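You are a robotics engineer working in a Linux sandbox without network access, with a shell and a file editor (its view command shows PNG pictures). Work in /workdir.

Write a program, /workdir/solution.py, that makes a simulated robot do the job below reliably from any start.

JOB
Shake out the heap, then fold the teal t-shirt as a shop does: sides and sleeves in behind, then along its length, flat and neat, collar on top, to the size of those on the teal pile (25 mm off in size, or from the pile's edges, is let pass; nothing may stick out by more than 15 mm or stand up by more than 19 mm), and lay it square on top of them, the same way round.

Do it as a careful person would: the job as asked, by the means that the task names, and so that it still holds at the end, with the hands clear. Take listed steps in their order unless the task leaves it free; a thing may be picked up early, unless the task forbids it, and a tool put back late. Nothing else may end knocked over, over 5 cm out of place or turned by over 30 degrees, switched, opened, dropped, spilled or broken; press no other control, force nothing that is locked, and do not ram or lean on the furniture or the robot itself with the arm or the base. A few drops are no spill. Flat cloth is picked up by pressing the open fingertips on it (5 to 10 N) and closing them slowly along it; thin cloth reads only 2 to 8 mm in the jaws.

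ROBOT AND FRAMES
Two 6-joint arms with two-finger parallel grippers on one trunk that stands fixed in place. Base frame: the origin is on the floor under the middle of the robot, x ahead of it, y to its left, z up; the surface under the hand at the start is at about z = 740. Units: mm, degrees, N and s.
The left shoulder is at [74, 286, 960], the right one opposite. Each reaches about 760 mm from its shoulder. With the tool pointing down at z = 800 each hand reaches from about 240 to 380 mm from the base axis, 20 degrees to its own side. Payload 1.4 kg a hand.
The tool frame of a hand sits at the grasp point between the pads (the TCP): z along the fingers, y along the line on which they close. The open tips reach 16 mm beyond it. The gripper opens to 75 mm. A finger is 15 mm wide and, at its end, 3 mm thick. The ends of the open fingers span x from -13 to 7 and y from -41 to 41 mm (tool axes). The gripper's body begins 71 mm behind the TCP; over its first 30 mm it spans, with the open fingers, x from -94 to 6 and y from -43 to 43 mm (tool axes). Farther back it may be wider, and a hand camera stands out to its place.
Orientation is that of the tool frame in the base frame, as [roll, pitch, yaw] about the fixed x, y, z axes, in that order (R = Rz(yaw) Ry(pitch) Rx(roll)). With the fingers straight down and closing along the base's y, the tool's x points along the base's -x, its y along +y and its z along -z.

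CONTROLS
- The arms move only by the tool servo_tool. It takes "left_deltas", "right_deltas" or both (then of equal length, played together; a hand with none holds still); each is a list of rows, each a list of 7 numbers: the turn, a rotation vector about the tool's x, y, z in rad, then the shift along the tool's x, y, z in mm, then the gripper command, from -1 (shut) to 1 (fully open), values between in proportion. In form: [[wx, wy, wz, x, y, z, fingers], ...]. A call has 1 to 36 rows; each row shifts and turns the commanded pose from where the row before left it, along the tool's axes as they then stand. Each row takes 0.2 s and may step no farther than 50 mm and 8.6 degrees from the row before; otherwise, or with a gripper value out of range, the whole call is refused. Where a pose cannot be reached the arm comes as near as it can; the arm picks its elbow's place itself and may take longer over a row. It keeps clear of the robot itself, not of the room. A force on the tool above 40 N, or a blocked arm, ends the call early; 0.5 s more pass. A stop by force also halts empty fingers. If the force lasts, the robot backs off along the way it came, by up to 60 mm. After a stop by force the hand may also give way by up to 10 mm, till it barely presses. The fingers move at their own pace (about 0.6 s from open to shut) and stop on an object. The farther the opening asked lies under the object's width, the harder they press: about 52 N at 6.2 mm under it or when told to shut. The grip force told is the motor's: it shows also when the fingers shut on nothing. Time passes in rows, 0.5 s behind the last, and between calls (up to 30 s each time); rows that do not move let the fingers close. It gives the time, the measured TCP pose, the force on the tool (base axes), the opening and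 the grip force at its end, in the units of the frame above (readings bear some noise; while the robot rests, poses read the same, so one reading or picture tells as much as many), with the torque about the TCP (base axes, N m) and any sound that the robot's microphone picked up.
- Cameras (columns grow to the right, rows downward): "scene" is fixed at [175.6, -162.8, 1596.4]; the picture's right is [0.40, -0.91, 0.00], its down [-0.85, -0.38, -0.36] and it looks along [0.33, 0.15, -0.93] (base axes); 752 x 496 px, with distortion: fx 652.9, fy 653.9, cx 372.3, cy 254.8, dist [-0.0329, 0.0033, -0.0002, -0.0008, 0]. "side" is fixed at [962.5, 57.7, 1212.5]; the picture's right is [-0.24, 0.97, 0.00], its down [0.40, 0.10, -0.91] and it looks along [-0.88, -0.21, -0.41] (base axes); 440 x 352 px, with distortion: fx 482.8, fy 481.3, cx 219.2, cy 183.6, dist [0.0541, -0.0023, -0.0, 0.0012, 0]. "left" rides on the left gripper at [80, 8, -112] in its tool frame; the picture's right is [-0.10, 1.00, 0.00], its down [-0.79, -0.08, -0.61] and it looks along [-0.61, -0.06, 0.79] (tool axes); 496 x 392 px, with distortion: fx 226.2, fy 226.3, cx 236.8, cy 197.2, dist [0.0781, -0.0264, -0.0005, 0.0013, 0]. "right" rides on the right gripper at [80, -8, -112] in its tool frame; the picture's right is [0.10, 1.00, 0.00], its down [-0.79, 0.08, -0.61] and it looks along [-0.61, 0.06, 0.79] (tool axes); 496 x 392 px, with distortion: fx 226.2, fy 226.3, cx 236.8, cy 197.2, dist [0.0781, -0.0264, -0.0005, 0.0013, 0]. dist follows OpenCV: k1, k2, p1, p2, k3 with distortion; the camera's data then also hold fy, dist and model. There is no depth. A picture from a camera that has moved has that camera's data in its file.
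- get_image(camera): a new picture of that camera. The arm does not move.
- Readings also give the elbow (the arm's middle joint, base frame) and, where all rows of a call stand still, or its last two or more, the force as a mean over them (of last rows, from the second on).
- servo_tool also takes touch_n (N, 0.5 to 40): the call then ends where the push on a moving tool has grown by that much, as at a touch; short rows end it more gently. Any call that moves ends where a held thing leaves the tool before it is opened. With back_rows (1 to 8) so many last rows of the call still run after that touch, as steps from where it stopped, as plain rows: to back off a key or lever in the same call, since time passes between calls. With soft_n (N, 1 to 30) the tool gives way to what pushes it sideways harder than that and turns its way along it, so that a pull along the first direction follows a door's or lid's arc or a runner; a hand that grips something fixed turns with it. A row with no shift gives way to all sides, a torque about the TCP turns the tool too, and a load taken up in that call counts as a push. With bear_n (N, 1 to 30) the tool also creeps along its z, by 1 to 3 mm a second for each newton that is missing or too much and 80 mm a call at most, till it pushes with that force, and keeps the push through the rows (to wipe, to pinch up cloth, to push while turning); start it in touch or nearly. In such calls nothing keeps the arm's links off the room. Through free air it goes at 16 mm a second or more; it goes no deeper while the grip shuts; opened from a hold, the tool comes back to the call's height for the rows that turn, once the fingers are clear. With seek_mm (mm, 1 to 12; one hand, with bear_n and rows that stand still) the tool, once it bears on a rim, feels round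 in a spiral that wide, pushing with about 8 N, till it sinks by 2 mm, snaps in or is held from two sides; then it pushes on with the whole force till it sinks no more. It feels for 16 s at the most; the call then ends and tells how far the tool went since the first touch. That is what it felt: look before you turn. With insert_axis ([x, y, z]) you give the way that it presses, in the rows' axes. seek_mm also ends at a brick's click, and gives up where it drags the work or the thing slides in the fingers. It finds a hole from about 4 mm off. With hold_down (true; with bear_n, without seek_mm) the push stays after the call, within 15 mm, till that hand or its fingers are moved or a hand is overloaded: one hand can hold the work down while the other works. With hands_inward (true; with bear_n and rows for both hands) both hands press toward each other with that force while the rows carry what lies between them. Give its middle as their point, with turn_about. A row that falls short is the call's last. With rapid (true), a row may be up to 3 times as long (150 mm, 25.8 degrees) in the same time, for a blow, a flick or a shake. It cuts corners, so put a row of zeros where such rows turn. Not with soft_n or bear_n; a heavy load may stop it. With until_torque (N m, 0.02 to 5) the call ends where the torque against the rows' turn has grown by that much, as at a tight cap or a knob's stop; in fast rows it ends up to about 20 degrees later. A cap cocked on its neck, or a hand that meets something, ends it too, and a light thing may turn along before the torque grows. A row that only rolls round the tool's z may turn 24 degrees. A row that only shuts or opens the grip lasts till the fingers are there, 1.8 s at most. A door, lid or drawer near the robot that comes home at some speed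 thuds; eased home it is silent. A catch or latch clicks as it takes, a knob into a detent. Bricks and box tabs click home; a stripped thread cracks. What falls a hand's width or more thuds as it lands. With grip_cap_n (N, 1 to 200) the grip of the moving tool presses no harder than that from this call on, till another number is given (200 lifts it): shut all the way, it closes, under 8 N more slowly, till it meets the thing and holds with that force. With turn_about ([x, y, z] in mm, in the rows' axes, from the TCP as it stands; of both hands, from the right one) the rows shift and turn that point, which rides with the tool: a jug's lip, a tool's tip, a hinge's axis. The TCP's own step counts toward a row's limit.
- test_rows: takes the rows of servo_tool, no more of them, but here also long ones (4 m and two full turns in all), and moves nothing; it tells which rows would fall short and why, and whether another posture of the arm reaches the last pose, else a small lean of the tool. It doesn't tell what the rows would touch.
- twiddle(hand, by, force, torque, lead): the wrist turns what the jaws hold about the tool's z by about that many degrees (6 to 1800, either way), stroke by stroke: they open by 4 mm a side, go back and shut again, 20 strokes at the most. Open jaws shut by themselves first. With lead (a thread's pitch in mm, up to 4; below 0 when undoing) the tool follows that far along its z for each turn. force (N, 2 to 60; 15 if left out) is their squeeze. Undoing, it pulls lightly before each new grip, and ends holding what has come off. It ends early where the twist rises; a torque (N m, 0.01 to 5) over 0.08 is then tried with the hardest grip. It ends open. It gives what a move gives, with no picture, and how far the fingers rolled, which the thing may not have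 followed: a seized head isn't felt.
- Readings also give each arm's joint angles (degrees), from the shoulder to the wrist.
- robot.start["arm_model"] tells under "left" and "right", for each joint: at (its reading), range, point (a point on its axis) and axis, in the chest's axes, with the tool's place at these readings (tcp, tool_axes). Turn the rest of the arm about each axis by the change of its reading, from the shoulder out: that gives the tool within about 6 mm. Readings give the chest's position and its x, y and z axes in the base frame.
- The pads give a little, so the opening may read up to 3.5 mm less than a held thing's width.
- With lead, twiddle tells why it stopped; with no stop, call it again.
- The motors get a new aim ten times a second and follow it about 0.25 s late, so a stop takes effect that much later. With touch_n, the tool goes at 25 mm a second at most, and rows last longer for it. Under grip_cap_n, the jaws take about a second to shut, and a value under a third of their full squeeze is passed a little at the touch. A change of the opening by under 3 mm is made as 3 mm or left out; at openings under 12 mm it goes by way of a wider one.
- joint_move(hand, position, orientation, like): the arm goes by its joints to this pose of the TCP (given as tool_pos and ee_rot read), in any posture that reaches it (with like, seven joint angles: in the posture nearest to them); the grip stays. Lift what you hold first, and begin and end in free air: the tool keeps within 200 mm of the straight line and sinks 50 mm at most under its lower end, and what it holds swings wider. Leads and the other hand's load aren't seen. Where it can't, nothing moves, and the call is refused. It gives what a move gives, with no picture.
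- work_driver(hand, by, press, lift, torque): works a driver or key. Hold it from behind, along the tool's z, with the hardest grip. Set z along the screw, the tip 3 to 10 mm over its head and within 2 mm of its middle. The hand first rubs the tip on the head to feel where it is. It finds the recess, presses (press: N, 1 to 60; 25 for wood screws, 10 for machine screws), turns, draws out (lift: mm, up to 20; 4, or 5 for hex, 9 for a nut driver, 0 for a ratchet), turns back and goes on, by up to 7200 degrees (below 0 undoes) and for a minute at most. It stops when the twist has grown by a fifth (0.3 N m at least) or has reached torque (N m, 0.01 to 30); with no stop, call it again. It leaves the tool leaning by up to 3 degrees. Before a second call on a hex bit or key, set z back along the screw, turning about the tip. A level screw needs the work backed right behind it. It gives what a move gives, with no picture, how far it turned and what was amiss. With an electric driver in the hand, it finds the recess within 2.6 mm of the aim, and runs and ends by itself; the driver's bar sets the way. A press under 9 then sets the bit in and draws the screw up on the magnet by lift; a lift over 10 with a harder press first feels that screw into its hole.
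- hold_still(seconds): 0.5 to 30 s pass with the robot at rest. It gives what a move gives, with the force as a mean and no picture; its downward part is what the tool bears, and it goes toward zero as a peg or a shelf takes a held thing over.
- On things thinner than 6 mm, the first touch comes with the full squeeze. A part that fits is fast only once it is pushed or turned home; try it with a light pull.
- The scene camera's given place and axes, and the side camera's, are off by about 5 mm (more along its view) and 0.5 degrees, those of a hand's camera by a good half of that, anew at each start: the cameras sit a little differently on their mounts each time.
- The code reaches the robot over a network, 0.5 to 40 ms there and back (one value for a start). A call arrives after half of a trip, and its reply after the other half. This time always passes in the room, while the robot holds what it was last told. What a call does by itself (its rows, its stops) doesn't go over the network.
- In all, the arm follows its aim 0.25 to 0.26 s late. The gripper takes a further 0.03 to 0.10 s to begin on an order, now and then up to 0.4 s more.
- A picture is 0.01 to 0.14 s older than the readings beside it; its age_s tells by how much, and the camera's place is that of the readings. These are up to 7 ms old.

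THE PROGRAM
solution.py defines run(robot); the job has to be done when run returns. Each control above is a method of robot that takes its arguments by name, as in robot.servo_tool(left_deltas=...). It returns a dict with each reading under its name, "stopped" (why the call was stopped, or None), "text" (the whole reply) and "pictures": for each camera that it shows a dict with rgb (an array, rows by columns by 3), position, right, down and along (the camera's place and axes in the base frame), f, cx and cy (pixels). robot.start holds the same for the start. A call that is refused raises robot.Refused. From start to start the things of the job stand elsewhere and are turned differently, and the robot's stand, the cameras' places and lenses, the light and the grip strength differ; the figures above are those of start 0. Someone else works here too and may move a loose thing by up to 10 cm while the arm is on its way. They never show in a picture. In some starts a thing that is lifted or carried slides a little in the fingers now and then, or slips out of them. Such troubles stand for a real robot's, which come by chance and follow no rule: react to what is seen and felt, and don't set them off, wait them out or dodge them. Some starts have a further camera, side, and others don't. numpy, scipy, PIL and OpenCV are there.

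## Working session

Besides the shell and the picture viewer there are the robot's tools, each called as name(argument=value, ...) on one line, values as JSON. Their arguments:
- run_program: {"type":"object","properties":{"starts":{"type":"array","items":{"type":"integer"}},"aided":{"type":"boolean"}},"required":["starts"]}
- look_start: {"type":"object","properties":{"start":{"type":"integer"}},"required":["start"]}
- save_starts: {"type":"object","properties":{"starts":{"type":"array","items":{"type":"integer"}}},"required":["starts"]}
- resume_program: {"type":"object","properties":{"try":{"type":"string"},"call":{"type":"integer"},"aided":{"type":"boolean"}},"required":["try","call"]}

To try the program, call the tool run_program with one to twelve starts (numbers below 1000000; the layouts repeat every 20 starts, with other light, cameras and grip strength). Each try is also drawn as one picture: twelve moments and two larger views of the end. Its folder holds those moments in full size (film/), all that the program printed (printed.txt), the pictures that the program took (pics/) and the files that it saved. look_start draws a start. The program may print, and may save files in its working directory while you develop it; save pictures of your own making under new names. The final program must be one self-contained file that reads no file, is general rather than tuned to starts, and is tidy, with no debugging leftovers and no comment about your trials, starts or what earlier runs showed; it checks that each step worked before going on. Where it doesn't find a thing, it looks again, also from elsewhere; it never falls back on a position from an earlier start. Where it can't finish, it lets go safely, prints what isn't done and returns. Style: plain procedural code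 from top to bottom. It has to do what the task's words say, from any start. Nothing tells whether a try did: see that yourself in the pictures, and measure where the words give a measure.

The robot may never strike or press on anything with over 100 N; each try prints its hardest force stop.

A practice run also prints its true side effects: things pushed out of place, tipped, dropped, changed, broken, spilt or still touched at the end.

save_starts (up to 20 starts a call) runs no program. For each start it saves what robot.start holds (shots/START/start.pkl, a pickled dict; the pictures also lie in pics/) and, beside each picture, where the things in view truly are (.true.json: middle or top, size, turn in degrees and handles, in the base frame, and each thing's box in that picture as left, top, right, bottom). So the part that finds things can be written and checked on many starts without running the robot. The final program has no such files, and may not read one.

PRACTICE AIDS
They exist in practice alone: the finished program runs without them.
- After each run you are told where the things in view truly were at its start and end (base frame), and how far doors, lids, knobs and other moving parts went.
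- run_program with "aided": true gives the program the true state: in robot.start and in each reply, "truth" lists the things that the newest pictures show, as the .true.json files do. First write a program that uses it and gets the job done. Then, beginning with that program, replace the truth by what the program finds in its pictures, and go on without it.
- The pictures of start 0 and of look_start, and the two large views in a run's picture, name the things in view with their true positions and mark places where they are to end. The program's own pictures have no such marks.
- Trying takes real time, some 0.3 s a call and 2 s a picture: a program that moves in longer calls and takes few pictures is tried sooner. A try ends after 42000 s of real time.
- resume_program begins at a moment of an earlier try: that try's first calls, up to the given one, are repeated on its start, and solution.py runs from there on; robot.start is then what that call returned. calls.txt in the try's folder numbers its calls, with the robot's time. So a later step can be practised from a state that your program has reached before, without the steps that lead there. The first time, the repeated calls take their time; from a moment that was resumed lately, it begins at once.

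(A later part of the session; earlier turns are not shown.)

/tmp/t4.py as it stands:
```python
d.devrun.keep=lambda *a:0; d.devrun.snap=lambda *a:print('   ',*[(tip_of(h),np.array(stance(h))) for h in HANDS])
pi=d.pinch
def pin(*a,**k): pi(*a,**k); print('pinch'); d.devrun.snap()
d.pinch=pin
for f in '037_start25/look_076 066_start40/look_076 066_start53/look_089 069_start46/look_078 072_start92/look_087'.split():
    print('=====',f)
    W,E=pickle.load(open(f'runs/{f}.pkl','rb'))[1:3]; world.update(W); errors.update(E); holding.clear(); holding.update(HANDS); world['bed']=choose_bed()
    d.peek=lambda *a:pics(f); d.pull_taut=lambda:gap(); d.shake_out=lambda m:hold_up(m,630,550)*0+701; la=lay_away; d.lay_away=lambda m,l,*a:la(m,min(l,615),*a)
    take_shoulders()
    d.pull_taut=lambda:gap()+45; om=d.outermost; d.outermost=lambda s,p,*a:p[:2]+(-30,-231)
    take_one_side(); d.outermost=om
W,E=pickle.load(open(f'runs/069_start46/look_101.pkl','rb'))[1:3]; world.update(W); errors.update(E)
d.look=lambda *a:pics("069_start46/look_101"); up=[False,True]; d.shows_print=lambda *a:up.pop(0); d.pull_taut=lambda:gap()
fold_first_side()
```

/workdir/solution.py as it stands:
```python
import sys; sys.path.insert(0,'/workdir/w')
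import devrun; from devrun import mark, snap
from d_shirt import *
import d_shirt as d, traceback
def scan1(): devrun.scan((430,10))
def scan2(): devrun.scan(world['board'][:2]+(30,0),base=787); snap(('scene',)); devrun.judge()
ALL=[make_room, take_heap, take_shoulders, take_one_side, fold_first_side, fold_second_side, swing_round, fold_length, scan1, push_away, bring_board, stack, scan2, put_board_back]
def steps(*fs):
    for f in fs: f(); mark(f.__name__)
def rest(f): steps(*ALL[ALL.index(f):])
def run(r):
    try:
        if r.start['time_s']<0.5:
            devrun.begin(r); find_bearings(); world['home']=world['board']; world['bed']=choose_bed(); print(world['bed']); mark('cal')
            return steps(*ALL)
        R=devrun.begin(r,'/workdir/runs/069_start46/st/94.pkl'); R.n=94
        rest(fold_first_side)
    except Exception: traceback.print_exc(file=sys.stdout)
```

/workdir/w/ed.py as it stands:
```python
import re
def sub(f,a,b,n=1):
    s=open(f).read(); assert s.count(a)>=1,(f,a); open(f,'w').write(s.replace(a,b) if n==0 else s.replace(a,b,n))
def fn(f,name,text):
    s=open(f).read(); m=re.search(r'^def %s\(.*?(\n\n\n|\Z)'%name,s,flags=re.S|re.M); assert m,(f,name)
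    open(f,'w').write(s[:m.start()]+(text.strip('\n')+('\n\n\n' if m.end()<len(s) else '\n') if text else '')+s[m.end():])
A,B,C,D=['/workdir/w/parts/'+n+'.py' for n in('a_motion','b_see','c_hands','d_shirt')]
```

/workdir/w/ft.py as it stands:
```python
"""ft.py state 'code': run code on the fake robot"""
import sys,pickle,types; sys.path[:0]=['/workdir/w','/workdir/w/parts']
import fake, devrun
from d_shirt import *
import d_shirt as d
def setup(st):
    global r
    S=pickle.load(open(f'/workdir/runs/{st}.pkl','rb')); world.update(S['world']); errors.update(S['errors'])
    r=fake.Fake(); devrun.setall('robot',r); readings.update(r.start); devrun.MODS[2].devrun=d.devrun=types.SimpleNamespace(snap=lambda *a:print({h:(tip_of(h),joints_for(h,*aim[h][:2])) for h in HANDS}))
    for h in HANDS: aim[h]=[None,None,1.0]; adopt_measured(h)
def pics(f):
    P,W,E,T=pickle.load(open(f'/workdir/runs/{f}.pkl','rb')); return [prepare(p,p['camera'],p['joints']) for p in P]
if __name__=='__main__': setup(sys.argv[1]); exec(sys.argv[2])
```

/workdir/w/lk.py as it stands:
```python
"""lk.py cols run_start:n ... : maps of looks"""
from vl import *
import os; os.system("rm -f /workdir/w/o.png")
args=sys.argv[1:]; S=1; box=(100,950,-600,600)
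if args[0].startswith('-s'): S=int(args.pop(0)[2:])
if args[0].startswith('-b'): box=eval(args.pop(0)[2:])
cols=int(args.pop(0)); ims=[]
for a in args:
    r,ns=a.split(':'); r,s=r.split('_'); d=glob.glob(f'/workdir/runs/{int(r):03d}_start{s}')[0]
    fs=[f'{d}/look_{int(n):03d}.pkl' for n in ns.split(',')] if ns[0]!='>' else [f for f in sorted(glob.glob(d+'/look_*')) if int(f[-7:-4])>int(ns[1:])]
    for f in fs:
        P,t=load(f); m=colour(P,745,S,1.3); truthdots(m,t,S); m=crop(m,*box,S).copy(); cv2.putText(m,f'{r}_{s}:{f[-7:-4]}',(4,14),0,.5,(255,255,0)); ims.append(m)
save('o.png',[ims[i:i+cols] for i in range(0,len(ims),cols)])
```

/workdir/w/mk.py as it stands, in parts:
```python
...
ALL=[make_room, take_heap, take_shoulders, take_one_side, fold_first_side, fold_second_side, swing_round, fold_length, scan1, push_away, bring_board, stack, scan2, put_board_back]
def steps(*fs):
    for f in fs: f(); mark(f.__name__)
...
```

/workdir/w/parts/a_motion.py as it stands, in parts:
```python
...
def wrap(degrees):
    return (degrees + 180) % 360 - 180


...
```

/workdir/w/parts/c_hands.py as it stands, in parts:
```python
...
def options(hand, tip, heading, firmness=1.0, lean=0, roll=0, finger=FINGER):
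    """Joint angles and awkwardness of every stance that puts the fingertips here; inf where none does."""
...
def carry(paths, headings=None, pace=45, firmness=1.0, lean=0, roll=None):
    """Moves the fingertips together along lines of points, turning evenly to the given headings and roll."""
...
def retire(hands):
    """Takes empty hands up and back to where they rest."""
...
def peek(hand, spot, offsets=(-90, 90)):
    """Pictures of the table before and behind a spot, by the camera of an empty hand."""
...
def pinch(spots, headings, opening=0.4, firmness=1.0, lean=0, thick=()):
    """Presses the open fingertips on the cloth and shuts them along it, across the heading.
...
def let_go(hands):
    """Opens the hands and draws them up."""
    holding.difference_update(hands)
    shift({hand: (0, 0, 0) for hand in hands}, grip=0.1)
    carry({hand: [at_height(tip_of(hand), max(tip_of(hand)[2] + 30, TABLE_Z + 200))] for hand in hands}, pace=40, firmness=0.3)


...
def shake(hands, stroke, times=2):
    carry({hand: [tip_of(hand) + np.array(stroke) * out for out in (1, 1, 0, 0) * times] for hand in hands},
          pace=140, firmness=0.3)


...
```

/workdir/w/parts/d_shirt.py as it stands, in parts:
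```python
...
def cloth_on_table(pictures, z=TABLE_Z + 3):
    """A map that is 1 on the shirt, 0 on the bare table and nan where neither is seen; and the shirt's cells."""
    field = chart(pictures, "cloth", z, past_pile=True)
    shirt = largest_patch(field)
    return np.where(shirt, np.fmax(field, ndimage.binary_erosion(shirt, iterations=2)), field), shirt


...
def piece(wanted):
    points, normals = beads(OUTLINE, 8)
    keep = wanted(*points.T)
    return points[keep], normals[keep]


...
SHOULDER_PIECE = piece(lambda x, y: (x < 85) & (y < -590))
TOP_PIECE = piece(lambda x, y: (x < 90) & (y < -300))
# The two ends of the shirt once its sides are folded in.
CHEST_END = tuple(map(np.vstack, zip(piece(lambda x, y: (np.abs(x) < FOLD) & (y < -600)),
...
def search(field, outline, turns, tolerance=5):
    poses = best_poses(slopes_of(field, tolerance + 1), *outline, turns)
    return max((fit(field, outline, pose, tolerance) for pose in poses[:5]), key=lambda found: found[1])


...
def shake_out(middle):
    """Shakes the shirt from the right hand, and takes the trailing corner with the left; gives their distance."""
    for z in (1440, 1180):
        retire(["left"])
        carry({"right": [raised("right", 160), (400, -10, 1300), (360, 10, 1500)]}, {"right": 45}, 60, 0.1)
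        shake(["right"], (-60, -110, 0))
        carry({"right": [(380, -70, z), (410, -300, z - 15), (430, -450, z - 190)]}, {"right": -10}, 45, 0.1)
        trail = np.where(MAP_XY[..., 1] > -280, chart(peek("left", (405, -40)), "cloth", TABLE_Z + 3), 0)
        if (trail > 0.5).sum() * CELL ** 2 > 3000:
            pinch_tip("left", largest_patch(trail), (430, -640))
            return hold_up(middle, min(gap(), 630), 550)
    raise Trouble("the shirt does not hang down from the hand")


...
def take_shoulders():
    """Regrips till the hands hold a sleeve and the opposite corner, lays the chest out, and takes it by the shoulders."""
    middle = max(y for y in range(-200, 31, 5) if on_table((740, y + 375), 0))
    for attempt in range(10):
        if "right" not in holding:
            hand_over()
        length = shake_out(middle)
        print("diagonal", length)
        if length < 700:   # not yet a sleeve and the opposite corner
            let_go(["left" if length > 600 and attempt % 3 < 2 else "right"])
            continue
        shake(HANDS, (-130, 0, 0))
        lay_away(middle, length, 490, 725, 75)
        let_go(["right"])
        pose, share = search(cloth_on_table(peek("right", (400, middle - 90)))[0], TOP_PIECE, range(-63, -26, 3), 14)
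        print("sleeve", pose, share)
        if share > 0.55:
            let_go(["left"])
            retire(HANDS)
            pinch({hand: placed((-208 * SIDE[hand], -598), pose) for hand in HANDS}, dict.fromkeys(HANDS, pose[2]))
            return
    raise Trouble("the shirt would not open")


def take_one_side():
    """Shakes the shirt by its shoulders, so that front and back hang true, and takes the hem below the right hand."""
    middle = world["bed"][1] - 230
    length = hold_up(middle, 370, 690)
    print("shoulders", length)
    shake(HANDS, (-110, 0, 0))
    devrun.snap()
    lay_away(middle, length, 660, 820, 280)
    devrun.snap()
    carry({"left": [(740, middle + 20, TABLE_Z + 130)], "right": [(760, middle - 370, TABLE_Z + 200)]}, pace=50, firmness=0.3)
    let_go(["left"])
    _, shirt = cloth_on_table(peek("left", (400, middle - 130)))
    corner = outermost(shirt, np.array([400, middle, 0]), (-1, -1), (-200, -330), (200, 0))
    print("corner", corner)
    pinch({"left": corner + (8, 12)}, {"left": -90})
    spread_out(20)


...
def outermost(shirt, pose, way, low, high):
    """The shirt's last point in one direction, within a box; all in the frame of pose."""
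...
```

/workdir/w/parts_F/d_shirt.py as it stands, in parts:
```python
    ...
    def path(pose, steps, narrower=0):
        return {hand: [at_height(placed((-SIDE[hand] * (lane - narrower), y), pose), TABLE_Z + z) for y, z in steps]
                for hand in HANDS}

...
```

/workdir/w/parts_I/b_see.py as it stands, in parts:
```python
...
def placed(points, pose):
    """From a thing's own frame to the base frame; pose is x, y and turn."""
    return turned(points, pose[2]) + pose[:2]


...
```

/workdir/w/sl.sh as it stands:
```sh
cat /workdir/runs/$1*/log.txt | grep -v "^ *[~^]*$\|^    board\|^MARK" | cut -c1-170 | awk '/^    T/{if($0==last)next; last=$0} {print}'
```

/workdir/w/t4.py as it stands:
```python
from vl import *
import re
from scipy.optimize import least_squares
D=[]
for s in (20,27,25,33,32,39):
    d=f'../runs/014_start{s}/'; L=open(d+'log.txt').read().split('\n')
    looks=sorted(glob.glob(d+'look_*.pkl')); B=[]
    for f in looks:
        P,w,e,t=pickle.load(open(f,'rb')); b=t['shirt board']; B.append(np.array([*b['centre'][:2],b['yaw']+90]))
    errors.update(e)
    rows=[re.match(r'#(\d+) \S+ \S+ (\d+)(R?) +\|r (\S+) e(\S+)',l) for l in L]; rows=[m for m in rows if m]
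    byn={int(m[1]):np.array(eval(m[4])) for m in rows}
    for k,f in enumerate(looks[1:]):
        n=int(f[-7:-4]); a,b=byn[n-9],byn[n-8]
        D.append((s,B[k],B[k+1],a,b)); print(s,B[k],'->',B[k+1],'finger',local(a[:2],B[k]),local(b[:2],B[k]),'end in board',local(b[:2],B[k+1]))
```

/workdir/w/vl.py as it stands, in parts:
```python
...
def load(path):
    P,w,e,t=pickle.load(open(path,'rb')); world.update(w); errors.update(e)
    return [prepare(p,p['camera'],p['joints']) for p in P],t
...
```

View /workdir/w/o2.png

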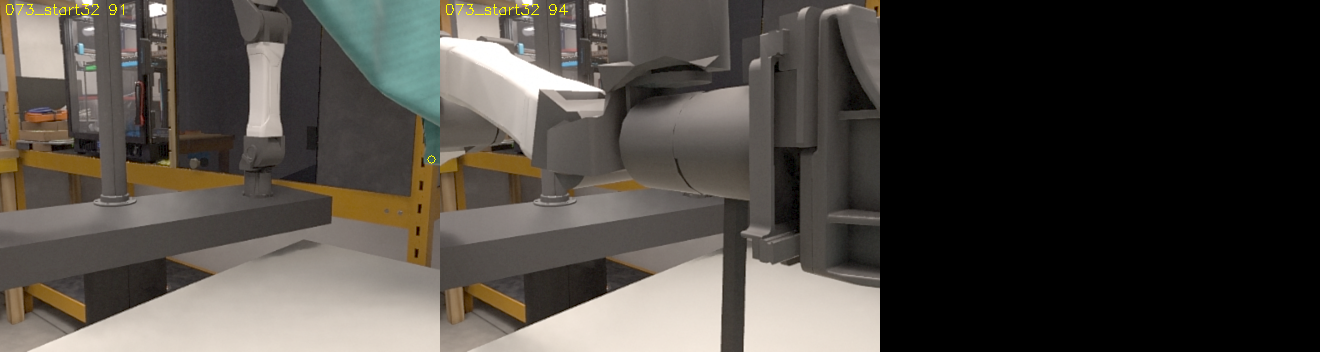

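```bash
cd /workdir; sh w/sl.sh 073_start81 | awk '/^#4[2-9] /{p=1} p' | grep -v "^#[0-9]* [0-9]r" | cut -c1-150 | head -120; python3 w/lk.py -s1 -b200,850,-550,500 4 '73_32:>45' '73_81:>45'
```

```text
#45 11r 57.7s 3  |r 567,-207,762 e12,-0,25 F2,-1,9 w52.7
#46 21r 59.6s 1  |r 570,-204,761 e15,3,24 F0,0,7 w3.2
    T [[447, -221, 744], [434, -113, 742], [567, -211, 748], [383, -187, 741]] neck [497, -22, 745] open 0.12 top 884.0
#47 11r 60.6s 2  |l 335,261,1112 e0,-1,0 F0,0,-0 w0.0
#48 38r 64.3s 15R  |r 342,6,1495 e2,5,-12 F-0,-1,-5 w3.1
    T [[373, 43, 751], [393, 70, 968], [355, 21, 1480], [373, 96, 846]] neck [391, -30, 1178] open 0.07 top 1512.0
#49 22r 66.5s 8R  |r 353,21,1479 e13,20,-28 F1,1,0 w3.1
    T [[303, -73, 742], [418, 51, 947], [367, 37, 1462], [395, 71, 820]] neck [420, -36, 1164] open 0.07 top 1494.0
#50 38r 70.1s 15  |r 410,-450,1259 e2,3,-6 F2,0,2 w3.1
    T [[389, -265, 750], [472, -385, 746], [420, -451, 1240], [469, -258, 750]] neck [438, -511, 921] open 0.11 top 1268.0
#51 18r 71.6s 5R  |l 157,-25,1018 e-4,-0,2 F0,2,-1 w0.0
    T [[389, -265, 750], [472, -385, 746], [420, -451, 1240], [469, -258, 750]] neck [434, -507, 920] open 0.11 top 1268.0
#53 13r 72.8s 3R  |l 340,-35,1019 e1,3,5 F-0,0,0 w0.0
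    T [[389, -265, 750], [472, -385, 746], [420, -451, 1240], [469, -258, 750]] neck [432, -505, 920] open 0.11 top 1268.0
PEEK 54
#55 19r 74.5s 5R  |l 338,262,1116 e3,0,5 F1,-0,2 w0.0
    T [[389, -265, 750], [472, -385, 746], [420, -451, 1240], [469, -258, 750]] neck [432, -506, 920] open 0.11 top 1268.0
#56 31r 77.8s 13R  |r 345,6,1492 e6,4,-15 F-2,-2,-7 w2.9
    T [[387, -22, 742], [406, 67, 963], [358, 21, 1477], [373, 117, 839]] neck [392, -30, 1170] open 0.07 top 1509.0
#57 22r 80.0s 8R  |r 353,15,1484 e14,14,-22 F1,2,-0 w2.9
    T [[295, -86, 742], [438, 44, 954], [368, 30, 1468], [423, 60, 824]] neck [394, -37, 1164] open 0.07 top 1500.0
#58 43r 84.6s 20R  |r 417,-451,1011 e-2,3,3 F-2,2,-1 w2.9
    T [[356, -9, 743], [438, -48, 761], [416, -447, 994], [413, 93, 741]] neck [459, -257, 744] open 0.26 top 1006.0
#59 13r 86.2s 5R  |l 160,-23,1017 e-1,1,1 F1,-1,1 w0.0
PEEK 62
#63 11r 88.9s 4R  |l 411,103,830 e4,1,7 F1,-1,1 w52.0
#65 11r 91.0s 3  |l 409,102,758 e9,-2,18 F3,0,9 w51.8
    T [[356, -9, 743], [438, -48, 761], [416, -447, 994], [413, 92, 741]] neck [459, -257, 744] open 0.26 top 1006.0
#66 56r 96.5s 1  |l 409,96,757 e9,-9,17 F0,-1,9 w3.1
#67 24r 99.2s 10R  |l 443,211,1293 e-2,-6,-0 F-2,-0,-4 w2.2 |r 429,-378,1303 e-2,2,-3 F-1,1,-2 w2.9
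    T [[472, 128, 742], [443, -339, 767], [438, -381, 1285], [455, 208, 1293]] neck [485, -111, 1118] open 0.15 top 1311.0
diagonal 699.8251644303546
#72 10r 103.5s 1  |l 446,285,1290 e1,-4,-3 F1,-2,1 w41.2
#74 10r 105.8s 4R  |l 337,262,1115 e3,1,4 F2,-1,3 w41.2
    T [[439, -197, 753], [483, -421, 778], [439, -449, 1280], [574, -312, 742]] neck [470, -522, 962] open 0.12 top 1306.0
#75 30r 109.0s 13R  |r 345,6,1492 e6,5,-14 F-2,-1,-6 w2.9
    T [[297, 98, 742], [373, -39, 963], [359, 21, 1478], [435, 85, 832]] neck [348, -39, 1175] open 0.07 top 1511.0
#76 22r 111.2s 8R  |r 355,18,1478 e16,16,-28 F1,1,-2 w2.9
    T [[257, -85, 742], [395, -6, 944], [370, 32, 1462], [404, 71, 808]] neck [414, -36, 1158] open 0.07 top 1495.0
#77 31r 114.8s 15  |r 409,-450,1260 e-0,3,-6 F2,-1,3 w2.9
    T [[389, -239, 743], [471, -420, 750], [419, -451, 1241], [445, -225, 748]] neck [463, -499, 917] open 0.12 top 1268.0
#78 20r 116.3s 5R  |l 159,-24,1018 e-2,1,2 F0,2,-1 w0.0
    T [[389, -239, 743], [471, -420, 750], [419, -451, 1240], [445, -225, 748]] neck [466, -499, 916] open 0.12 top 1268.0
#80 14r 117.6s 3R  |l 341,-34,1018 e1,4,3 F-1,2,-1 w0.0
    T [[389, -239, 743], [471, -420, 750], [419, -451, 1240], [445, -225, 748]] neck [467, -499, 916] open 0.12 top 1268.0
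PEEK 81
#82 22r 119.3s 5R  |l 435,-219,819 e-3,-0,5 F-0,1,0 w52.0
    T [[389, -239, 743], [471, -420, 750], [419, -451, 1241], [445, -225, 748]] neck [467, -499, 916] open 0.12 top 1268.0
#83 12r 120.3s 2  |l 438,-223,775 e1,-5,13 F-1,-1,1 w52.0
    T [[391, -235, 745], [471, -420, 750], [419, -451, 1240], [447, -225, 744]] neck [467, -499, 916] open 0.12 top 1268.0
#84 17r 121.4s 3  |l 444,-232,763 e15,-27,45 F2,-2,6 w52.0
    T [[402, -238, 743], [471, -420, 750], [419, -451, 1241], [458, -236, 744]] neck [466, -499, 916] open 0.12 top 1268.0
#85 12r 122.2s 1  |l 445,-233,760 e21,-34,57 F-1,-2,6 w52.0
#86 64r 127.7s 1  |l 445,-238,762 e21,-39,59 F-1,-2,6 w4.3
#87 32r 131.2s 14R  |l 446,178,1285 e1,-3,-7 F-2,-0,-4 w4.1 |r 432,-342,1298 e0,2,-8 F-1,0,-4 w2.9
    T [[443, 173, 750], [472, -269, 760], [441, -343, 1280], [463, 176, 1276]] neck [466, -101, 1069] open 0.18 top 1306.0
diagonal 680.9624816790412
#95 16r 138.3s 4R  |l 338,262,1112 e4,1,1 F0,0,-1 w41.4
    T [[458, -211, 752], [502, -431, 789], [435, -435, 1284], [571, -324, 741]] neck [468, -518, 966] open 0.12 top 1311.0
#96 31r 141.5s 13R  |r 347,5,1494 e8,3,-12 F1,0,2 w2.9
    T [[306, 111, 742], [361, -20, 965], [361, 19, 1480], [455, 55, 841]] neck [326, -21, 1175] open 0.07 top 1513.0
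#97 19r 143.7s 8R  |r 355,17,1483 e16,15,-24 F2,2,1 w3.1
    T [[290, -87, 742], [410, 17, 947], [370, 32, 1468], [392, 62, 814]] neck [418, -40, 1162] open 0.07 top 1500.0
#98 33r 147.3s 15  |r 411,-452,1261 e2,2,-4 F2,0,2 w2.9
    T [[361, -217, 742], [456, -414, 750], [422, -452, 1242], [465, -242, 741]] neck [451, -504, 915] open 0.12 top 1270.0
#99 15r 148.8s 5R  |l 158,-26,1017 e-3,-1,1 F-1,2,-1 w0.0
    T [[361, -217, 742], [456, -414, 750], [422, -452, 1242], [465, -242, 741]] neck [453, -503, 915] open 0.12 top 1270.0
#101 12r 150.0s 3R  |l 339,-37,1019 e-1,1,4 F-2,2,-1 w0.0
PEEK 102
#103 18r 151.7s 5R  |l 393,-222,824 e-0,-3,10 F-3,6,1 w52.4
    T [[361, -217, 742], [456, -414, 750], [422, -452, 1243], [465, -242, 741]] neck [453, -503, 915] open 0.12 top 1270.0
#104 12r 152.7s 2  |l 395,-222,770 e1,-3,7 F-1,3,1 w52.4
    T [[362, -216, 742], [456, -414, 750], [422, -452, 1243], [465, -242, 741]] neck [453, -503, 915] open 0.12 top 1270.0
#105 17r 153.8s 3  |l 402,-232,761 e15,-25,41 F1,-4,5 w52.4
    T [[372, -220, 742], [454, -413, 749], [421, -452, 1243], [470, -247, 741]] neck [450, -503, 915] open 0.12 top 1270.0
#106 11r 154.5s 1  |l 402,-232,759 e20,-32,53 F-2,-0,8 w52.4
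#107 24r 156.1s 1  |l 404,-238,760 e21,-37,54 F1,-2,6 w7.6
#108 45r 159.5s 14R  |l 445,179,1285 e0,-5,-7 F-2,1,-3 w7.4 |r 431,-344,1303 e-1,2,-3 F-2,1,-3 w2.9
    T [[426, 183, 1269], [508, 114, 1098], [439, -345, 1286], [496, 200, 1260]] neck [480, -99, 1067] open 0.19 top 1312.0
#110 10r 161.2s 1  |l 445,218,1283 e1,-7,-9 F-1,-0,-5 w7.4 |r 430,-383,1306 e-1,5,-0 F2,1,-0 w2.9
#113 10r 163.5s 1  |l 446,261,1284 e1,-16,-8 F2,-4,4 w7.4 |r 427,-426,1305 e-2,15,0 F-1,5,-5 w2.9
diagonal 679.7300608477559
#114 12r 164.5s 1  |r 426,-435,1304 e-3,6,-1 F-2,1,-3 w40.9
#116 12r 166.6s 4R  |r 337,-299,1115 e0,1,4 F2,-0,2 w40.9
    T [[428, 277, 1268], [495, 344, 1057], [540, 316, 608], [498, 300, 1274]] neck [542, 290, 902] open 0.06 top 1301.0
#117 54r 171.2s 20R  |l 430,-190,779 e11,1,17 F-4,6,2 w7.4
    T [[419, -166, 767], [413, 119, 820], [530, 133, 741], [486, -204, 754]] neck [457, 82, 748] open 0.17 top 835.0
#118 12r 172.1s 1  |l 425,-194,779 e6,-3,17 F-1,1,2 w41.2
#119 24r 173.8s 5  |l 421,-191,937 e2,0,-8 F3,-5,1 w41.2
LOOK 127
    T [[435, -229, 788], [412, 124, 816], [530, 133, 741], [490, -198, 751]] neck [457, 83, 748] open 0.18 top 831.0
#131 13r 188.2s 3  |r 435,-224,760 e8,1,18 F2,0,9 w52.7
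#132 29r 190.2s 1  |r 435,-216,759 e9,9,18 F0,2,6 w4.0
#133 18r 191.1s 2  |l 335,259,1113 e1,-2,2 F0,0,1 w0.0
    T [[441, -221, 789], [413, 114, 819], [530, 132, 741], [489, -208, 751]] neck [457, 81, 748] open 0.18 top 834.0
#134 42r 194.7s 15R  |r 345,1,1495 e6,-0,-11 F1,-0,1 w3.8
    T [[328, -10, 1481], [318, -44, 1096], [353, 65, 762], [294, 14, 999]] neck [437, 24, 858] open 0.07 top 1518.0
#135 21r 196.9s 8R  |r 355,17,1485 e16,15,-22 F0,-1,-3 w3.8
    T [[339, 5, 1470], [439, -13, 1078], [283, -53, 795], [328, 14, 980]] neck [406, -43, 845] open 0.1 top 1506.0
#136 32r 200.5s 15  |r 410,-450,1260 e1,4,-5 F2,-1,3 w3.8
    T [[389, -450, 1267], [357, -497, 842], [445, -154, 745], [360, -401, 752]] neck [466, -324, 742] open 0.18 top 1281.0
#137 15r 202.1s 5R  |l 162,-24,1018 e1,0,2 F0,1,-2 w0.0
    T [[388, -450, 1268], [365, -477, 839], [445, -154, 745], [361, -401, 751]] neck [466, -324, 742] open 0.17 top 1281.0
#139 11r 203.3s 3R  |l 344,-37,1020 e5,1,6 F-1,3,-2 w0.0
    T [[389, -450, 1268], [365, -479, 839], [445, -154, 745], [361, -401, 751]] neck [466, -324, 742] open 0.17 top 1281.0
PEEK 140
#141 15r 204.9s 5R  |l 460,-167,827 e2,-5,11 F1,-2,1 w52.7
    T [[389, -450, 1268], [366, -479, 839], [445, -154, 745], [361, -401, 751]] neck [466, -324, 742] open 0.17 top 1281.0
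#143 11r 207.0s 3  |l 465,-174,758 e17,-24,36 F2,-2,5 w52.7
    T [[388, -450, 1268], [365, -479, 839], [455, -164, 745], [361, -401, 751]] neck [466, -324, 742] open 0.17 top 1281.0
#145 14r 209.2s 1  |l 466,-179,757 e24,-35,50 F-0,-2,6 w2.7
#146 31r 212.5s 13R  |l 442,196,1292 e-3,-4,-1 F0,-1,0 w2.5 |r 430,-357,1302 e-1,3,-5 F2,-1,4 w3.8
    T [[410, -361, 1313], [473, -201, 902], [431, 199, 1286], [446, -249, 794]] neck [412, 92, 918] open 0.18 top 1323.0
diagonal 764.3307511041832
#154 26r 220.9s 12R  |l 443,307,1287 e-1,-15,-6 F0,-2,-2 w2.5 |r 425,-469,1302 e-3,16,-2 F-0,3,-1 w3.8
    T [[404, -472, 1311], [587, -174, 1046], [433, 312, 1281], [559, -250, 863]] neck [530, 98, 976] open 0.22 top 1325.0
lay 290 490 764.3307511041832
lay 725 75 764.3307511041832
#155 14r 222.5s 5  |l 285,300,1237 e-0,-11,0 F-0,-2,2 w2.5 |r 267,-467,1243 e1,11,1 F1,1,2 w3.8
    T [[247, -469, 1257], [287, -173, 939], [273, 305, 1231], [258, -253, 786]] neck [269, 98, 904] open 0.15 top 1268.0
```

View /workdir/w/o.png

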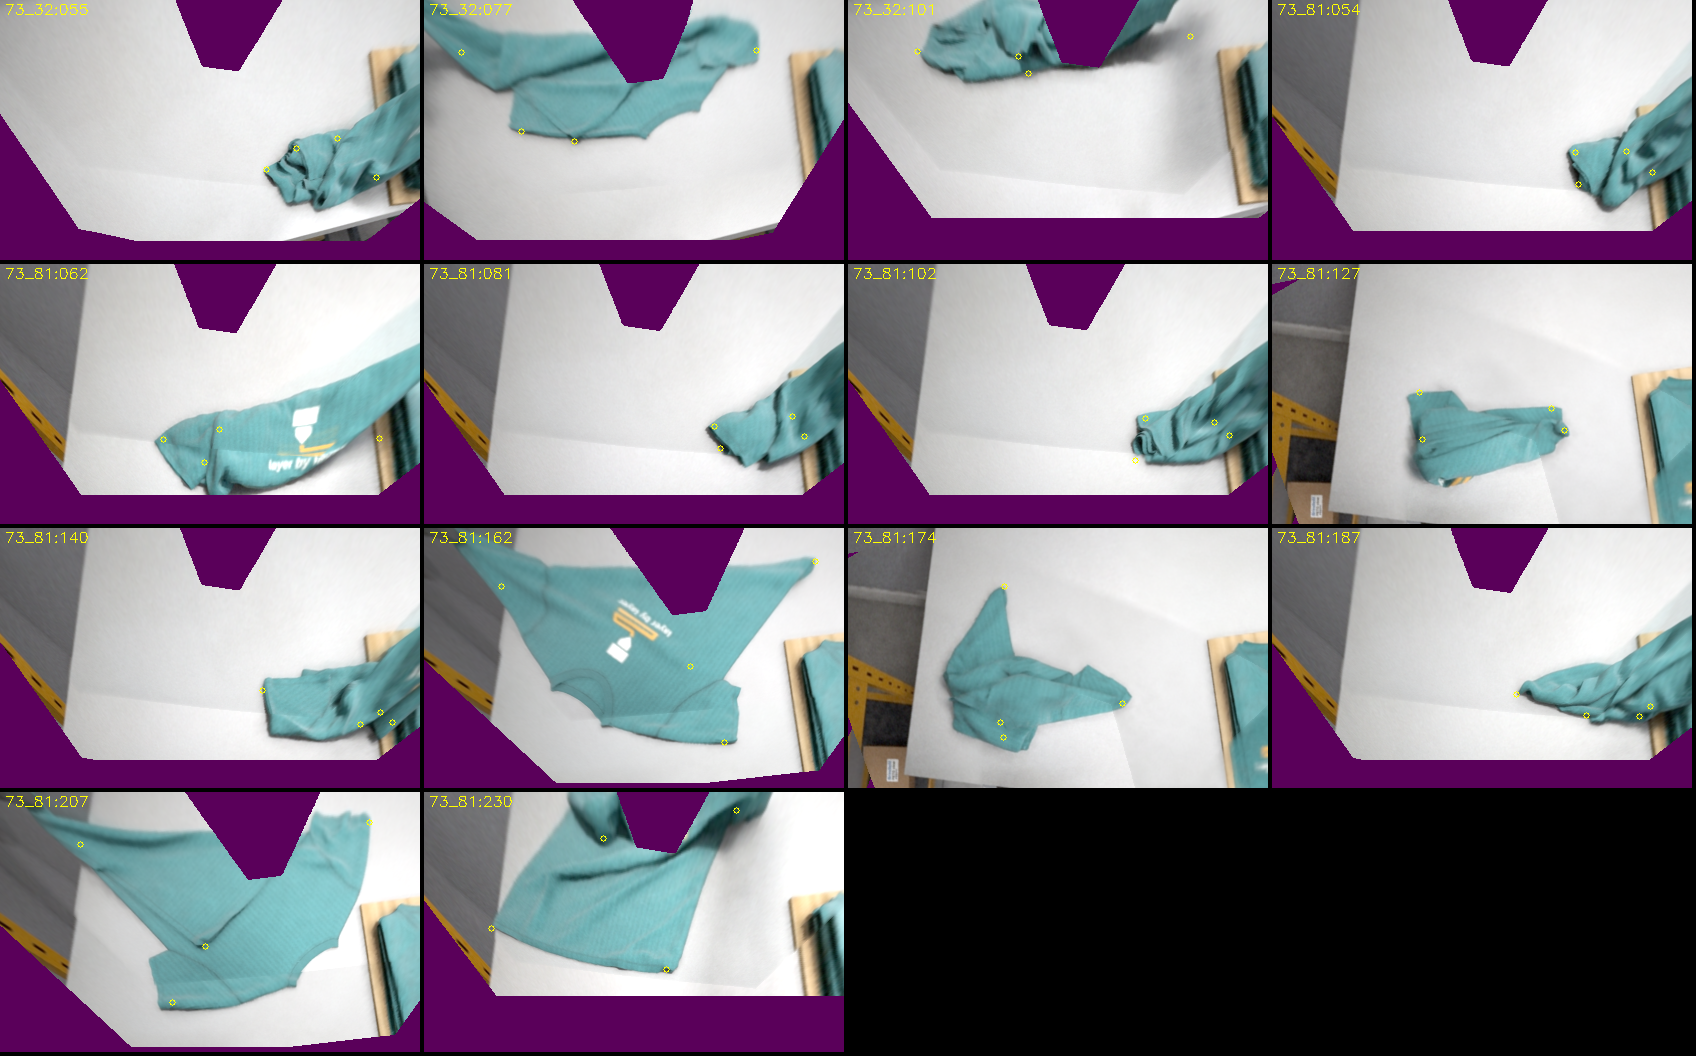

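```bash
cd /workdir; sh w/sl.sh 073_start32 | awk '/^#4[7-9] /{p=1} /^sleeve/{p=0} p' | cut -c1-150; for d in 037_start32 065_start32 066_start40 069_start46 073_start81; do echo $d; sh w/sl.sh $d | grep -A12 "^diagonal 7[3-9]" | grep "T \[" | head -8; done; cat > /tmp/t5.py <<'EOF'
for x,y in ((360,10),(380,-100),(400,-180),(330,-100),(420,-300)):
    s=''
    for z in range(1460,1600,20):
        j,c=options('right',np.array([x,y,z*1.]),30,0.1); i=np.unravel_index(c.argmin(),c.shape)
        s+=f' {z}:{c.min():.1f}({SWIVELS[i]:.0f},{TILTS[i]:.0f})'
    print(x,y,s)
EOF
python3 w/ft.py 069_start46/st/94 "$(cat /tmp/t5.py)"
```

```text
#47 13r 62.6s 1  |r 616,18,750 e26,17,47 F-2,0,7 w2.3
    T [[499, -40, 744], [447, 55, 742], [609, 15, 752], [428, -33, 741]] neck [472, 163, 745] open 0.12 top 883.0
#48 10r 63.6s 2  |l 335,261,1112 e1,-1,1 F1,-0,1 w0.0
    T [[499, -40, 744], [447, 55, 742], [609, 15, 752], [428, -33, 741]] neck [472, 163, 745] open 0.12 top 884.0
#49 40r 67.5s 16R  |r 362,5,1466 e0,5,-13 F-1,-2,-6 w2.3
    T [[367, 11, 742], [304, 109, 957], [343, 8, 1473], [305, 132, 839]] neck [419, 15, 1157] open 0.08 top 1502.0
#50 20r 69.7s 8R  |r 376,14,1453 e14,14,-27 F2,1,1 w2.3
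    T [[328, -47, 742], [411, 38, 930], [358, 19, 1459], [421, 33, 809]] neck [323, -13, 1147] open 0.06 top 1487.0
#51 34r 73.3s 15  |r 420,-439,1233 e0,3,-8 F2,-0,2 w2.3
    T [[428, -166, 742], [505, -342, 747], [408, -441, 1240], [481, -240, 741]] neck [424, -503, 901] open 0.15 top 1258.0
#52 14r 75.0s 6R  |l 158,-44,1031 e-1,1,1 F0,2,-2 w0.0
    T [[428, -166, 742], [505, -342, 746], [408, -441, 1240], [481, -240, 741]] neck [410, -488, 900] open 0.15 top 1258.0
#54 10r 76.5s 4R  |l 346,-54,1034 e2,1,3 F-1,2,-2 w0.0
    T [[428, -166, 742], [505, -342, 746], [408, -441, 1240], [481, -240, 741]] neck [411, -489, 900] open 0.15 top 1258.0
PEEK 55
#56 10r 78.0s 4R  |l 404,-191,841 e-1,-3,12 F-0,-1,1 w53.0
#57 6r 78.9s 2  |l 404,-191,787 e-1,-4,11 F-1,2,2 w53.0
#58 9r 80.0s 3  |l 410,-197,775 e11,-21,39 F-2,-1,8 w53.0
    T [[436, -170, 742], [505, -342, 746], [408, -441, 1240], [481, -241, 741]] neck [411, -489, 900] open 0.15 top 1258.0
#59 6r 80.8s 1  |l 409,-198,775 e12,-25,47 F-2,-2,10 w53.0
#60 16r 82.5s 1  |l 411,-204,776 e14,-31,48 F-0,-1,6 w3.8
#61 33r 86.0s 14R  |l 434,302,1309 e1,-1,-2 F-1,-1,-4 w3.6 |r 434,-243,1282 e-2,2,-1 F-1,-0,-2 w2.3
    T [[448, 300, 1296], [468, 171, 1033], [422, -239, 1289], [487, 306, 1060]] neck [458, -48, 1004] open 0.2 top 1308.0
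#62 8r 86.8s 1  |l 434,324,1302 e2,-4,-8 F2,-1,3 w3.6 |r 437,-262,1276 e0,5,-8 F0,2,2 w2.3
#63 6r 87.5s 1  |l 431,343,1303 e-1,-5,-7 F-0,-1,-4 w3.6 |r 437,-282,1276 e0,5,-7 F1,2,1 w2.3
#64 7r 88.3s 1  |l 430,363,1306 e-2,-6,-4 F-1,-1,-3 w3.6 |r 437,-300,1275 e0,5,-8 F-0,2,-2 w2.3
#65 9r 89.2s 1  |l 430,381,1308 e-1,-7,-2 F-1,-3,-6 w3.6 |r 436,-318,1276 e-1,5,-7 F-1,1,-2 w2.3
#66 8r 90.1s 1  |l 430,398,1308 e-2,-9,-1 F-0,-1,1 w3.6 |r 435,-332,1280 e-2,8,-3 F-0,2,-2 w2.3
#67 8r 91.0s 1  |l 430,411,1309 e-1,-13,-0 F-1,-3,-4 w3.8 |r 436,-343,1280 e-2,12,-3 F-2,4,-5 w2.3
#68 7r 91.7s 1  |l 430,420,1300 e0,-16,-8 F1,-2,-2 w3.8 |r 435,-351,1281 e-2,16,-3 F-1,4,-3 w2.3
diagonal 768.268692202618
#69 29r 94.8s 12R  |l 427,419,1301 e-4,-17,-7 F-2,-2,-4 w3.8 |r 434,-352,1276 e-4,14,-7 F-1,3,-2 w2.3
    T [[442, 417, 1291], [573, 122, 1038], [422, -351, 1283], [565, 263, 1061]] neck [542, -102, 1061] open 0.3 top 1303.0
lay 290 490 768.268692202618
lay 725 75 768.268692202618
#70 15r 96.3s 5  |l 267,420,1244 e-0,-13,-0 F2,-3,-1 w3.8 |r 277,-346,1224 e-1,9,-0 F1,3,1 w2.3
    T [[283, 416, 1238], [268, 134, 946], [265, -347, 1230], [278, 265, 974]] neck [273, -101, 986] open 0.15 top 1250.0
#71 27r 99.2s 11R  |l 712,412,840 e1,-11,5 F-8,-2,-0 w3.8 |r 714,-348,819 e-3,10,0 F0,1,1 w2.3
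    T [[720, 404, 820], [499, 121, 752], [709, -347, 819], [527, 253, 741]] neck [552, -118, 742] open 0.38 top 832.0
#72 10r 100.1s 1  |r 717,-354,819 e0,4,1 F-5,0,-0 w41.3
#73 13r 101.5s 4  |r 716,-357,941 e0,1,-1 F-4,2,-1 w41.3
    T [[720, 408, 819], [498, 126, 752], [724, -331, 744], [522, 257, 741]] neck [553, -109, 742] open 0.4 top 831.0
#74 23r 104.0s 10R  |r 174,-83,1022 e1,3,0 F-1,1,1 w0.0
    T [[720, 408, 819], [498, 126, 752], [724, -331, 744], [522, 257, 741]] neck [553, -109, 742] open 0.41 top 831.0
#76 12r 105.5s 4R  |r 358,-72,1031 e-2,-3,1 F-1,-1,-1 w0.0
PEEK 77
037_start32
    T [[435, 401, 1273], [464, 129, 993], [427, -336, 1281], [672, 168, 924]] neck [561, -169, 1000] open 0.35 top 1313.0
    T [[223, 398, 1181], [195, 131, 898], [219, -331, 1193], [215, 181, 759]] neck [216, -166, 885] open 0.14 top 1219.0
    T [[719, 391, 808], [489, 124, 746], [727, -332, 820], [350, 173, 743]] neck [485, -173, 742] open 0.54 top 843.0
    T [[720, 395, 808], [489, 130, 746], [752, -313, 748], [348, 173, 743]] neck [486, -166, 742] open 0.56 top 844.0
065_start32
    T [[442, 435, 1273], [437, 114, 982], [420, -359, 1279], [654, 170, 916]] neck [489, -164, 988] open 0.28 top 1294.0
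    T [[264, 434, 1218], [233, 113, 923], [244, -352, 1229], [215, 191, 804]] neck [234, -168, 930] open 0.14 top 1242.0
    T [[726, 422, 795], [494, 106, 746], [723, -356, 815], [375, 184, 741]] neck [501, -175, 742] open 0.53 top 823.0
    T [[725, 425, 796], [492, 108, 746], [753, -328, 747], [373, 184, 741]] neck [504, -171, 742] open 0.55 top 819.0
066_start40
    T [[442, 257, 1278], [517, -57, 1005], [427, -507, 1279], [647, -14, 907]] neck [549, -351, 1009] open 0.32 top 1304.0
    T [[263, 251, 1230], [206, -69, 936], [251, -510, 1227], [231, -16, 803]] neck [254, -356, 944] open 0.15 top 1253.0
    T [[728, 252, 814], [506, -61, 749], [716, -501, 812], [376, -9, 741]] neck [516, -351, 742] open 0.5 top 834.0
    T [[729, 262, 814], [503, -56, 748], [774, -475, 750], [373, -9, 741]] neck [519, -344, 742] open 0.54 top 834.0
069_start46
    T [[460, 420, 1268], [587, 80, 1034], [443, -380, 1304], [570, 124, 857]] neck [478, -214, 987] open 0.24 top 1315.0
    T [[272, 412, 1215], [260, 80, 933], [265, -377, 1254], [191, 127, 783]] neck [202, -219, 928] open 0.19 top 1264.0
    T [[739, 414, 800], [528, 82, 741], [740, -371, 834], [301, 126, 743]] neck [444, -218, 742] open 0.63 top 843.0
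    T [[742, 416, 803], [524, 94, 741], [789, -322, 752], [297, 126, 743]] neck [451, -208, 742] open 0.67 top 817.0
073_start81
    T [[404, -472, 1311], [587, -174, 1046], [433, 312, 1281], [559, -250, 863]] neck [530, 98, 976] open 0.22 top 1325.0
    T [[247, -469, 1257], [287, -173, 939], [273, 305, 1231], [258, -253, 786]] neck [269, 98, 904] open 0.15 top 1268.0
    T [[692, -458, 850], [502, -174, 741], [705, 303, 821], [313, -251, 741]] neck [423, 105, 742] open 0.65 top 851.0
    T [[767, -478, 744], [504, -164, 742], [705, 306, 821], [316, -251, 741]] neck [419, 109, 742] open 0.66 top 833.0
    T [[451, 301, 1280], [470, -28, 1007], [421, -456, 1280], [622, 60, 884]] neck [551, -286, 988] open 0.3 top 1320.0
    T [[288, 296, 1232], [222, -28, 951], [260, -453, 1226], [273, 61, 777]] neck [263, -290, 907] open 0.12 top 1263.0
    T [[719, 294, 817], [467, -26, 759], [696, -444, 818], [326, 63, 741]] neck [426, -287, 742] open 0.59 top 846.0
    T [[719, 298, 816], [464, -13, 759], [774, -423, 753], [325, 70, 741]] neck [431, -274, 742] open 0.65 top 838.0
360 10  1460:4.4(0,105) 1480:4.9(0,111) 1500:5.2(5,114) 1520:5.8(0,120) 1540:6.7(15,123) 1560:inf(-90,-30) 1580:inf(-90,-30)
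380 -100  1460:4.2(0,102) 1480:4.5(0,105) 1500:4.9(0,111) 1520:5.5(0,117) 1540:5.8(0,120) 1560:inf(-90,-30) 1580:inf(-90,-30)
400 -180  1460:4.2(0,102) 1480:4.4(0,105) 1500:4.9(0,111) 1520:5.2(0,114) 1540:5.8(0,120) 1560:6.4(10,123) 1580:inf(-90,-30)
330 -100  1460:4.1(-5,99) 1480:4.4(0,105) 1500:4.7(-10,108) 1520:5.2(-30,111) 1540:5.5(-15,117) 1560:6.1(0,123) 1580:inf(-90,-30)
420 -300  1460:4.2(0,102) 1480:4.4(0,105) 1500:4.8(10,108) 1520:5.2(0,114) 1540:5.8(0,120) 1560:6.3(-5,123) 1580:inf(-90,-30)
```

```bash
cd /workdir; python3 - <<'EOF'
import sys; sys.path.insert(0,'w')
from ed import *
sub(D,'for z in (1440, 1180):','for z in (1390, 1180):')
sub(D,'''(400, -10, 1300), (360, 10, 1500)]}, {"right": 45}, 60, 0.1)
        shake(["right"], (-60, -110, 0))
        carry({"right": [(380, -70, z), (410, -300, z - 15), (430, -450, z - 190)]}''','''(400, -60, 1300), (380, -100, 1530)]}, {"right": 35}, 60, 0.1)
        shake(["right"], (-20, 105, -15))
        carry({"right": [(390, -180, z + 100), (410, -330, z), (430, -450, z - 170)]}''')
sub(D,'TOP_PIECE = piece(lambda x, y: (x < 90) & (y < -300))\n','''# The chest with one sleeve, by how it is turned when the shirt is laid out from the other sleeve and the hem.
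CHEST_PIECES = {-46: piece(lambda x, y: (x < 90) & (y < -300)), -134: piece(lambda x, y: (x > -90) & (y < -300))}
''')
sub(D,'if length < 700: ','if length < 722: ')
sub(D,'length > 600 and attempt % 3 < 2','length > 600 and attempt % 2 == 0')
sub(D,'''        pose, share = search(cloth_on_table(peek("right", (400, middle - 90)))[0], TOP_PIECE, range(-63, -26, 3), 14)
        print("sleeve", pose, share)
        if share > 0.55:
            let_go(["left"])
            retire(HANDS)
            pinch({hand: placed((-208 * SIDE[hand], -598), pose) for hand in HANDS}, dict.fromkeys(HANDS, pose[2]))
            return
''','''        field, _ = cloth_on_table(peek("right", (400, middle - 90)))
        for turn, outline in CHEST_PIECES.items():
            pose, share = search(field, outline, range(turn - 15, turn + 16, 3), 14)
            print("sleeve", pose, share)
            if share > 0.55 and abs(pose[2] - turn) < 12:
                let_go(["left"])
                retire(HANDS)
                pinch({hand: placed((-208 * SIDE[hand], -598), pose) for hand in HANDS}, dict.fromkeys(HANDS, wrap(2 * pose[2]) / 2))
                return
''')
sub(D,'''    corner = outermost(shirt, np.array([400, middle, 0]), (-1, -1), (-200, -330), (200, 0))
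''','''    corner = outermost(shirt, np.zeros(3), (-1, -1), (200, middle - 330), (560, middle))
''')
EOF
cat > w/t9.py <<'EOF'
from vl import *
for a in '36_25:72 37_32:75 66_40:76 67_46:77 69_58:89 72_92:87 73_32:77 73_81:162 73_81:207'.split():
    r,n=a.split(':'); r,s=r.split('_'); P,t=load(f'/workdir/runs/{int(r):03d}_start{s}/look_{int(n):03d}.pkl')
    field,shirt=cloth_on_table(P)
    print(a,[search(field,o,range(t-15,t+16,3),14) for t,o in CHEST_PIECES.items()])
P,t=load('/workdir/runs/073_start81/look_230.pkl'); print(outermost(cloth_on_table(P)[1], np.zeros(3), (-1, -1), (200, 60 - 330), (560, 60)))
EOF
(cd w; python3 t9.py); sed -i 's#037_start25/look_076 066_start40/look_076 066_start53/look_089 069_start46/look_078 072_start92/look_087#073_start81/look_162#; s#p\[:2\]+(-30,-231)#np.array([400,-120.])#' /tmp/t4.py; cat >> /tmp/t4.py <<'EOF'
holding.clear(); holding.add('right'); d.peek=lambda *a:pics('073_start81/look_054')
try: shake_out(30)
except Trouble as e: print(e)
EOF
python3 w/ft.py 069_start46/st/94 "$(cat /tmp/t4.py)" 2>&1 | tail -40
```

```text
36_25:72 [(array([897.6, 146.7, -45.4]), 0.9504950495049505), (array([ 960.7, -377.1, -136.1]), 0.33663366336633666)]
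37_32:75 [(array([971.8, 281.5, -47.1]), 1.0), (array([1021.9,   84.1, -104.9]), 0.46534653465346537)]
66_40:76 [(array([975.3, 138.5, -43.4]), 0.9801980198019802), (array([1055.2, -380.7, -133.3]), 0.32673267326732675)]
67_46:77 [(array([913.1, 242.7, -45.1]), 0.7425742574257426), (array([ 835.2, -390.4, -148.9]), 0.2871287128712871)]
69_58:89 [(array([913.8, 261.7, -46.4]), 0.6138613861386139), (array([ 837.4, -364. , -147.5]), 0.3069306930693069)]
72_92:87 [(array([1010.6,  267.1,  -51.1]), 0.9801980198019802), (array([1047.9,   65.6, -108.4]), 0.4752475247524752)]
73_32:77 [(array([1140.3,  184.4,  -63. ]), 0.693069306930693), (array([1136.9,   -9.6, -120. ]), 0.42574257425742573)]
73_81:162 [(array([936.4, 226.7, -37.8]), 0.33663366336633666), (array([ 929.8, -296.8, -128. ]), 0.8811881188118812)]
73_81:207 [(array([907.2, 170.7, -47.2]), 0.8712871287128713), (array([ 958.6,  -33.6, -105. ]), 0.36633663366336633)]
[ 410.7 -124.3]
===== 073_start81/look_162
diagonal 701.0
diagonal 701.0
Traceback (most recent call last):
  File "/workdir/w/ft.py", line 13, in <module>
    if __name__=='__main__': setup(sys.argv[1]); exec(sys.argv[2])
                                                 ~~~~^^^^^^^^^^^^^
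  File "<string>", line 9, in <module>
  File "/workdir/w/parts/d_shirt.py", line 203, in take_shoulders
    hand_over()
    ~~~~~~~~~^^
  File "/workdir/w/parts/d_shirt.py", line 166, in hand_over
    pinch_tip("right", heap_on_table(), (420, 370))
                       ~~~~~~~~~~~~~^^
  File "/workdir/w/parts/d_shirt.py", line 30, in heap_on_table
    pictures = look()
  File "/workdir/w/parts/b_see.py", line 286, in look
    pictures += [take_picture(hand) for hand in hands]
                 ~~~~~~~~~~~~^^^^^^
  File "/workdir/w/parts/b_see.py", line 278, in take_picture
    return prepare(robot.get_image(camera=camera)["pictures"][camera], camera, joints)
                   ^^^^^^^^^^^^^^^
AttributeError: 'Fake' object has no attribute 'get_image'
```

```bash
cd /workdir; sed -i 's/0+701/0+731/' /tmp/t4.py; python3 w/ft.py 069_start46/st/94 "$(cat /tmp/t4.py)" 2>&1 | tail -40 | cut -c1-160; python3 w/mk.py 069_start46 94 'rest(fold_first_side)'
```

```text
===== 073_start81/look_162
diagonal 731.0
lay 290 490 615
lay 725 75 615
sleeve [936.4 226.7 -37.8] 0.33663366336633666
sleeve [ 929.8 -296.8 -128. ] 0.8811881188118812
pinch
    (array([578.3, 236.3, 719.9]), array([47., 30.])) (array([326. , -96. , 725.3]), array([52., -0.]))
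shoulders 415.00000000000006
    (array([ 450.,  245., 1430.]), array([ 5., 96.])) (array([ 450., -125., 1430.]), array([ 5., 99.]))
lay 290 660 415.00000000000006
lay 820 280 415.00000000000006
    (array([ 820. ,  275.5, 1020. ]), array([ 0., 87.])) (array([ 820. , -155.5, 1020. ]), array([ 0., 87.]))
corner [ 400. -120.]
pinch
    (array([ 403., -102.,  721.]), array([-90.,  27.])) (array([ 760., -310.,  940.]), array([ 0., 66.]))
side 595.0000000000005
    (array([ 450.,  260., 1370.]), array([-5., 84.])) (array([ 450., -290., 1370.]), array([ 0., 81.]))
lay 290 595 595.0000000000005
lay 820 110 595.0000000000005
inspect [675.1 249.2   1. ] 0.9322033898305084 [661.3 253.3   3.1] 0.9111111111111111
pinch
    (array([447.6, 224.9, 721. ]), array([-89.,  24.])) (array([ 473.9, -346.5,  721.6]), array([93.1, 24. ]))
side 550.0000000000002
    (array([ 450.,  260., 1370.]), array([-10.,  78.])) (array([ 450., -290., 1370.]), array([ 5., 78.]))
lay 290 595 550.0000000000002
lay 820 110 550.0000000000002
inspect [675.1 249.2   1. ] 0.9322033898305084 [661.3 253.3   3.1] 0.9111111111111111
pinch
    (array([522.2, 224. , 716.6]), array([-86.9,  24. ])) (array([ 535.2, -369.8,  719.6]), array([83.1, 27. ]))
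lay 290 540 593.957200691063
lay 795 45 593.957200691063
pinch
    (array([ 425.9, -205.1,  715. ]), array([-29.7,  42. ])) (array([ 430., -450., 1220.]), array([-5., 66.]))
```

```bash
cd /workdir; python3 - <<'EOF'
import sys; sys.path.insert(0,'w')
from ed import *
sub('w/mk.py','def steps(*fs):','''so=d.shake_out; count=[]
def limited(m):
    count.append(1); assert len(count)<3, 'dev limit'
    return so(m)
d.shake_out=limited
def steps(*fs):''')
EOF
python3 w/mk.py 069_start46 94 'rest(fold_first_side)'
```

```text
(no output)
```

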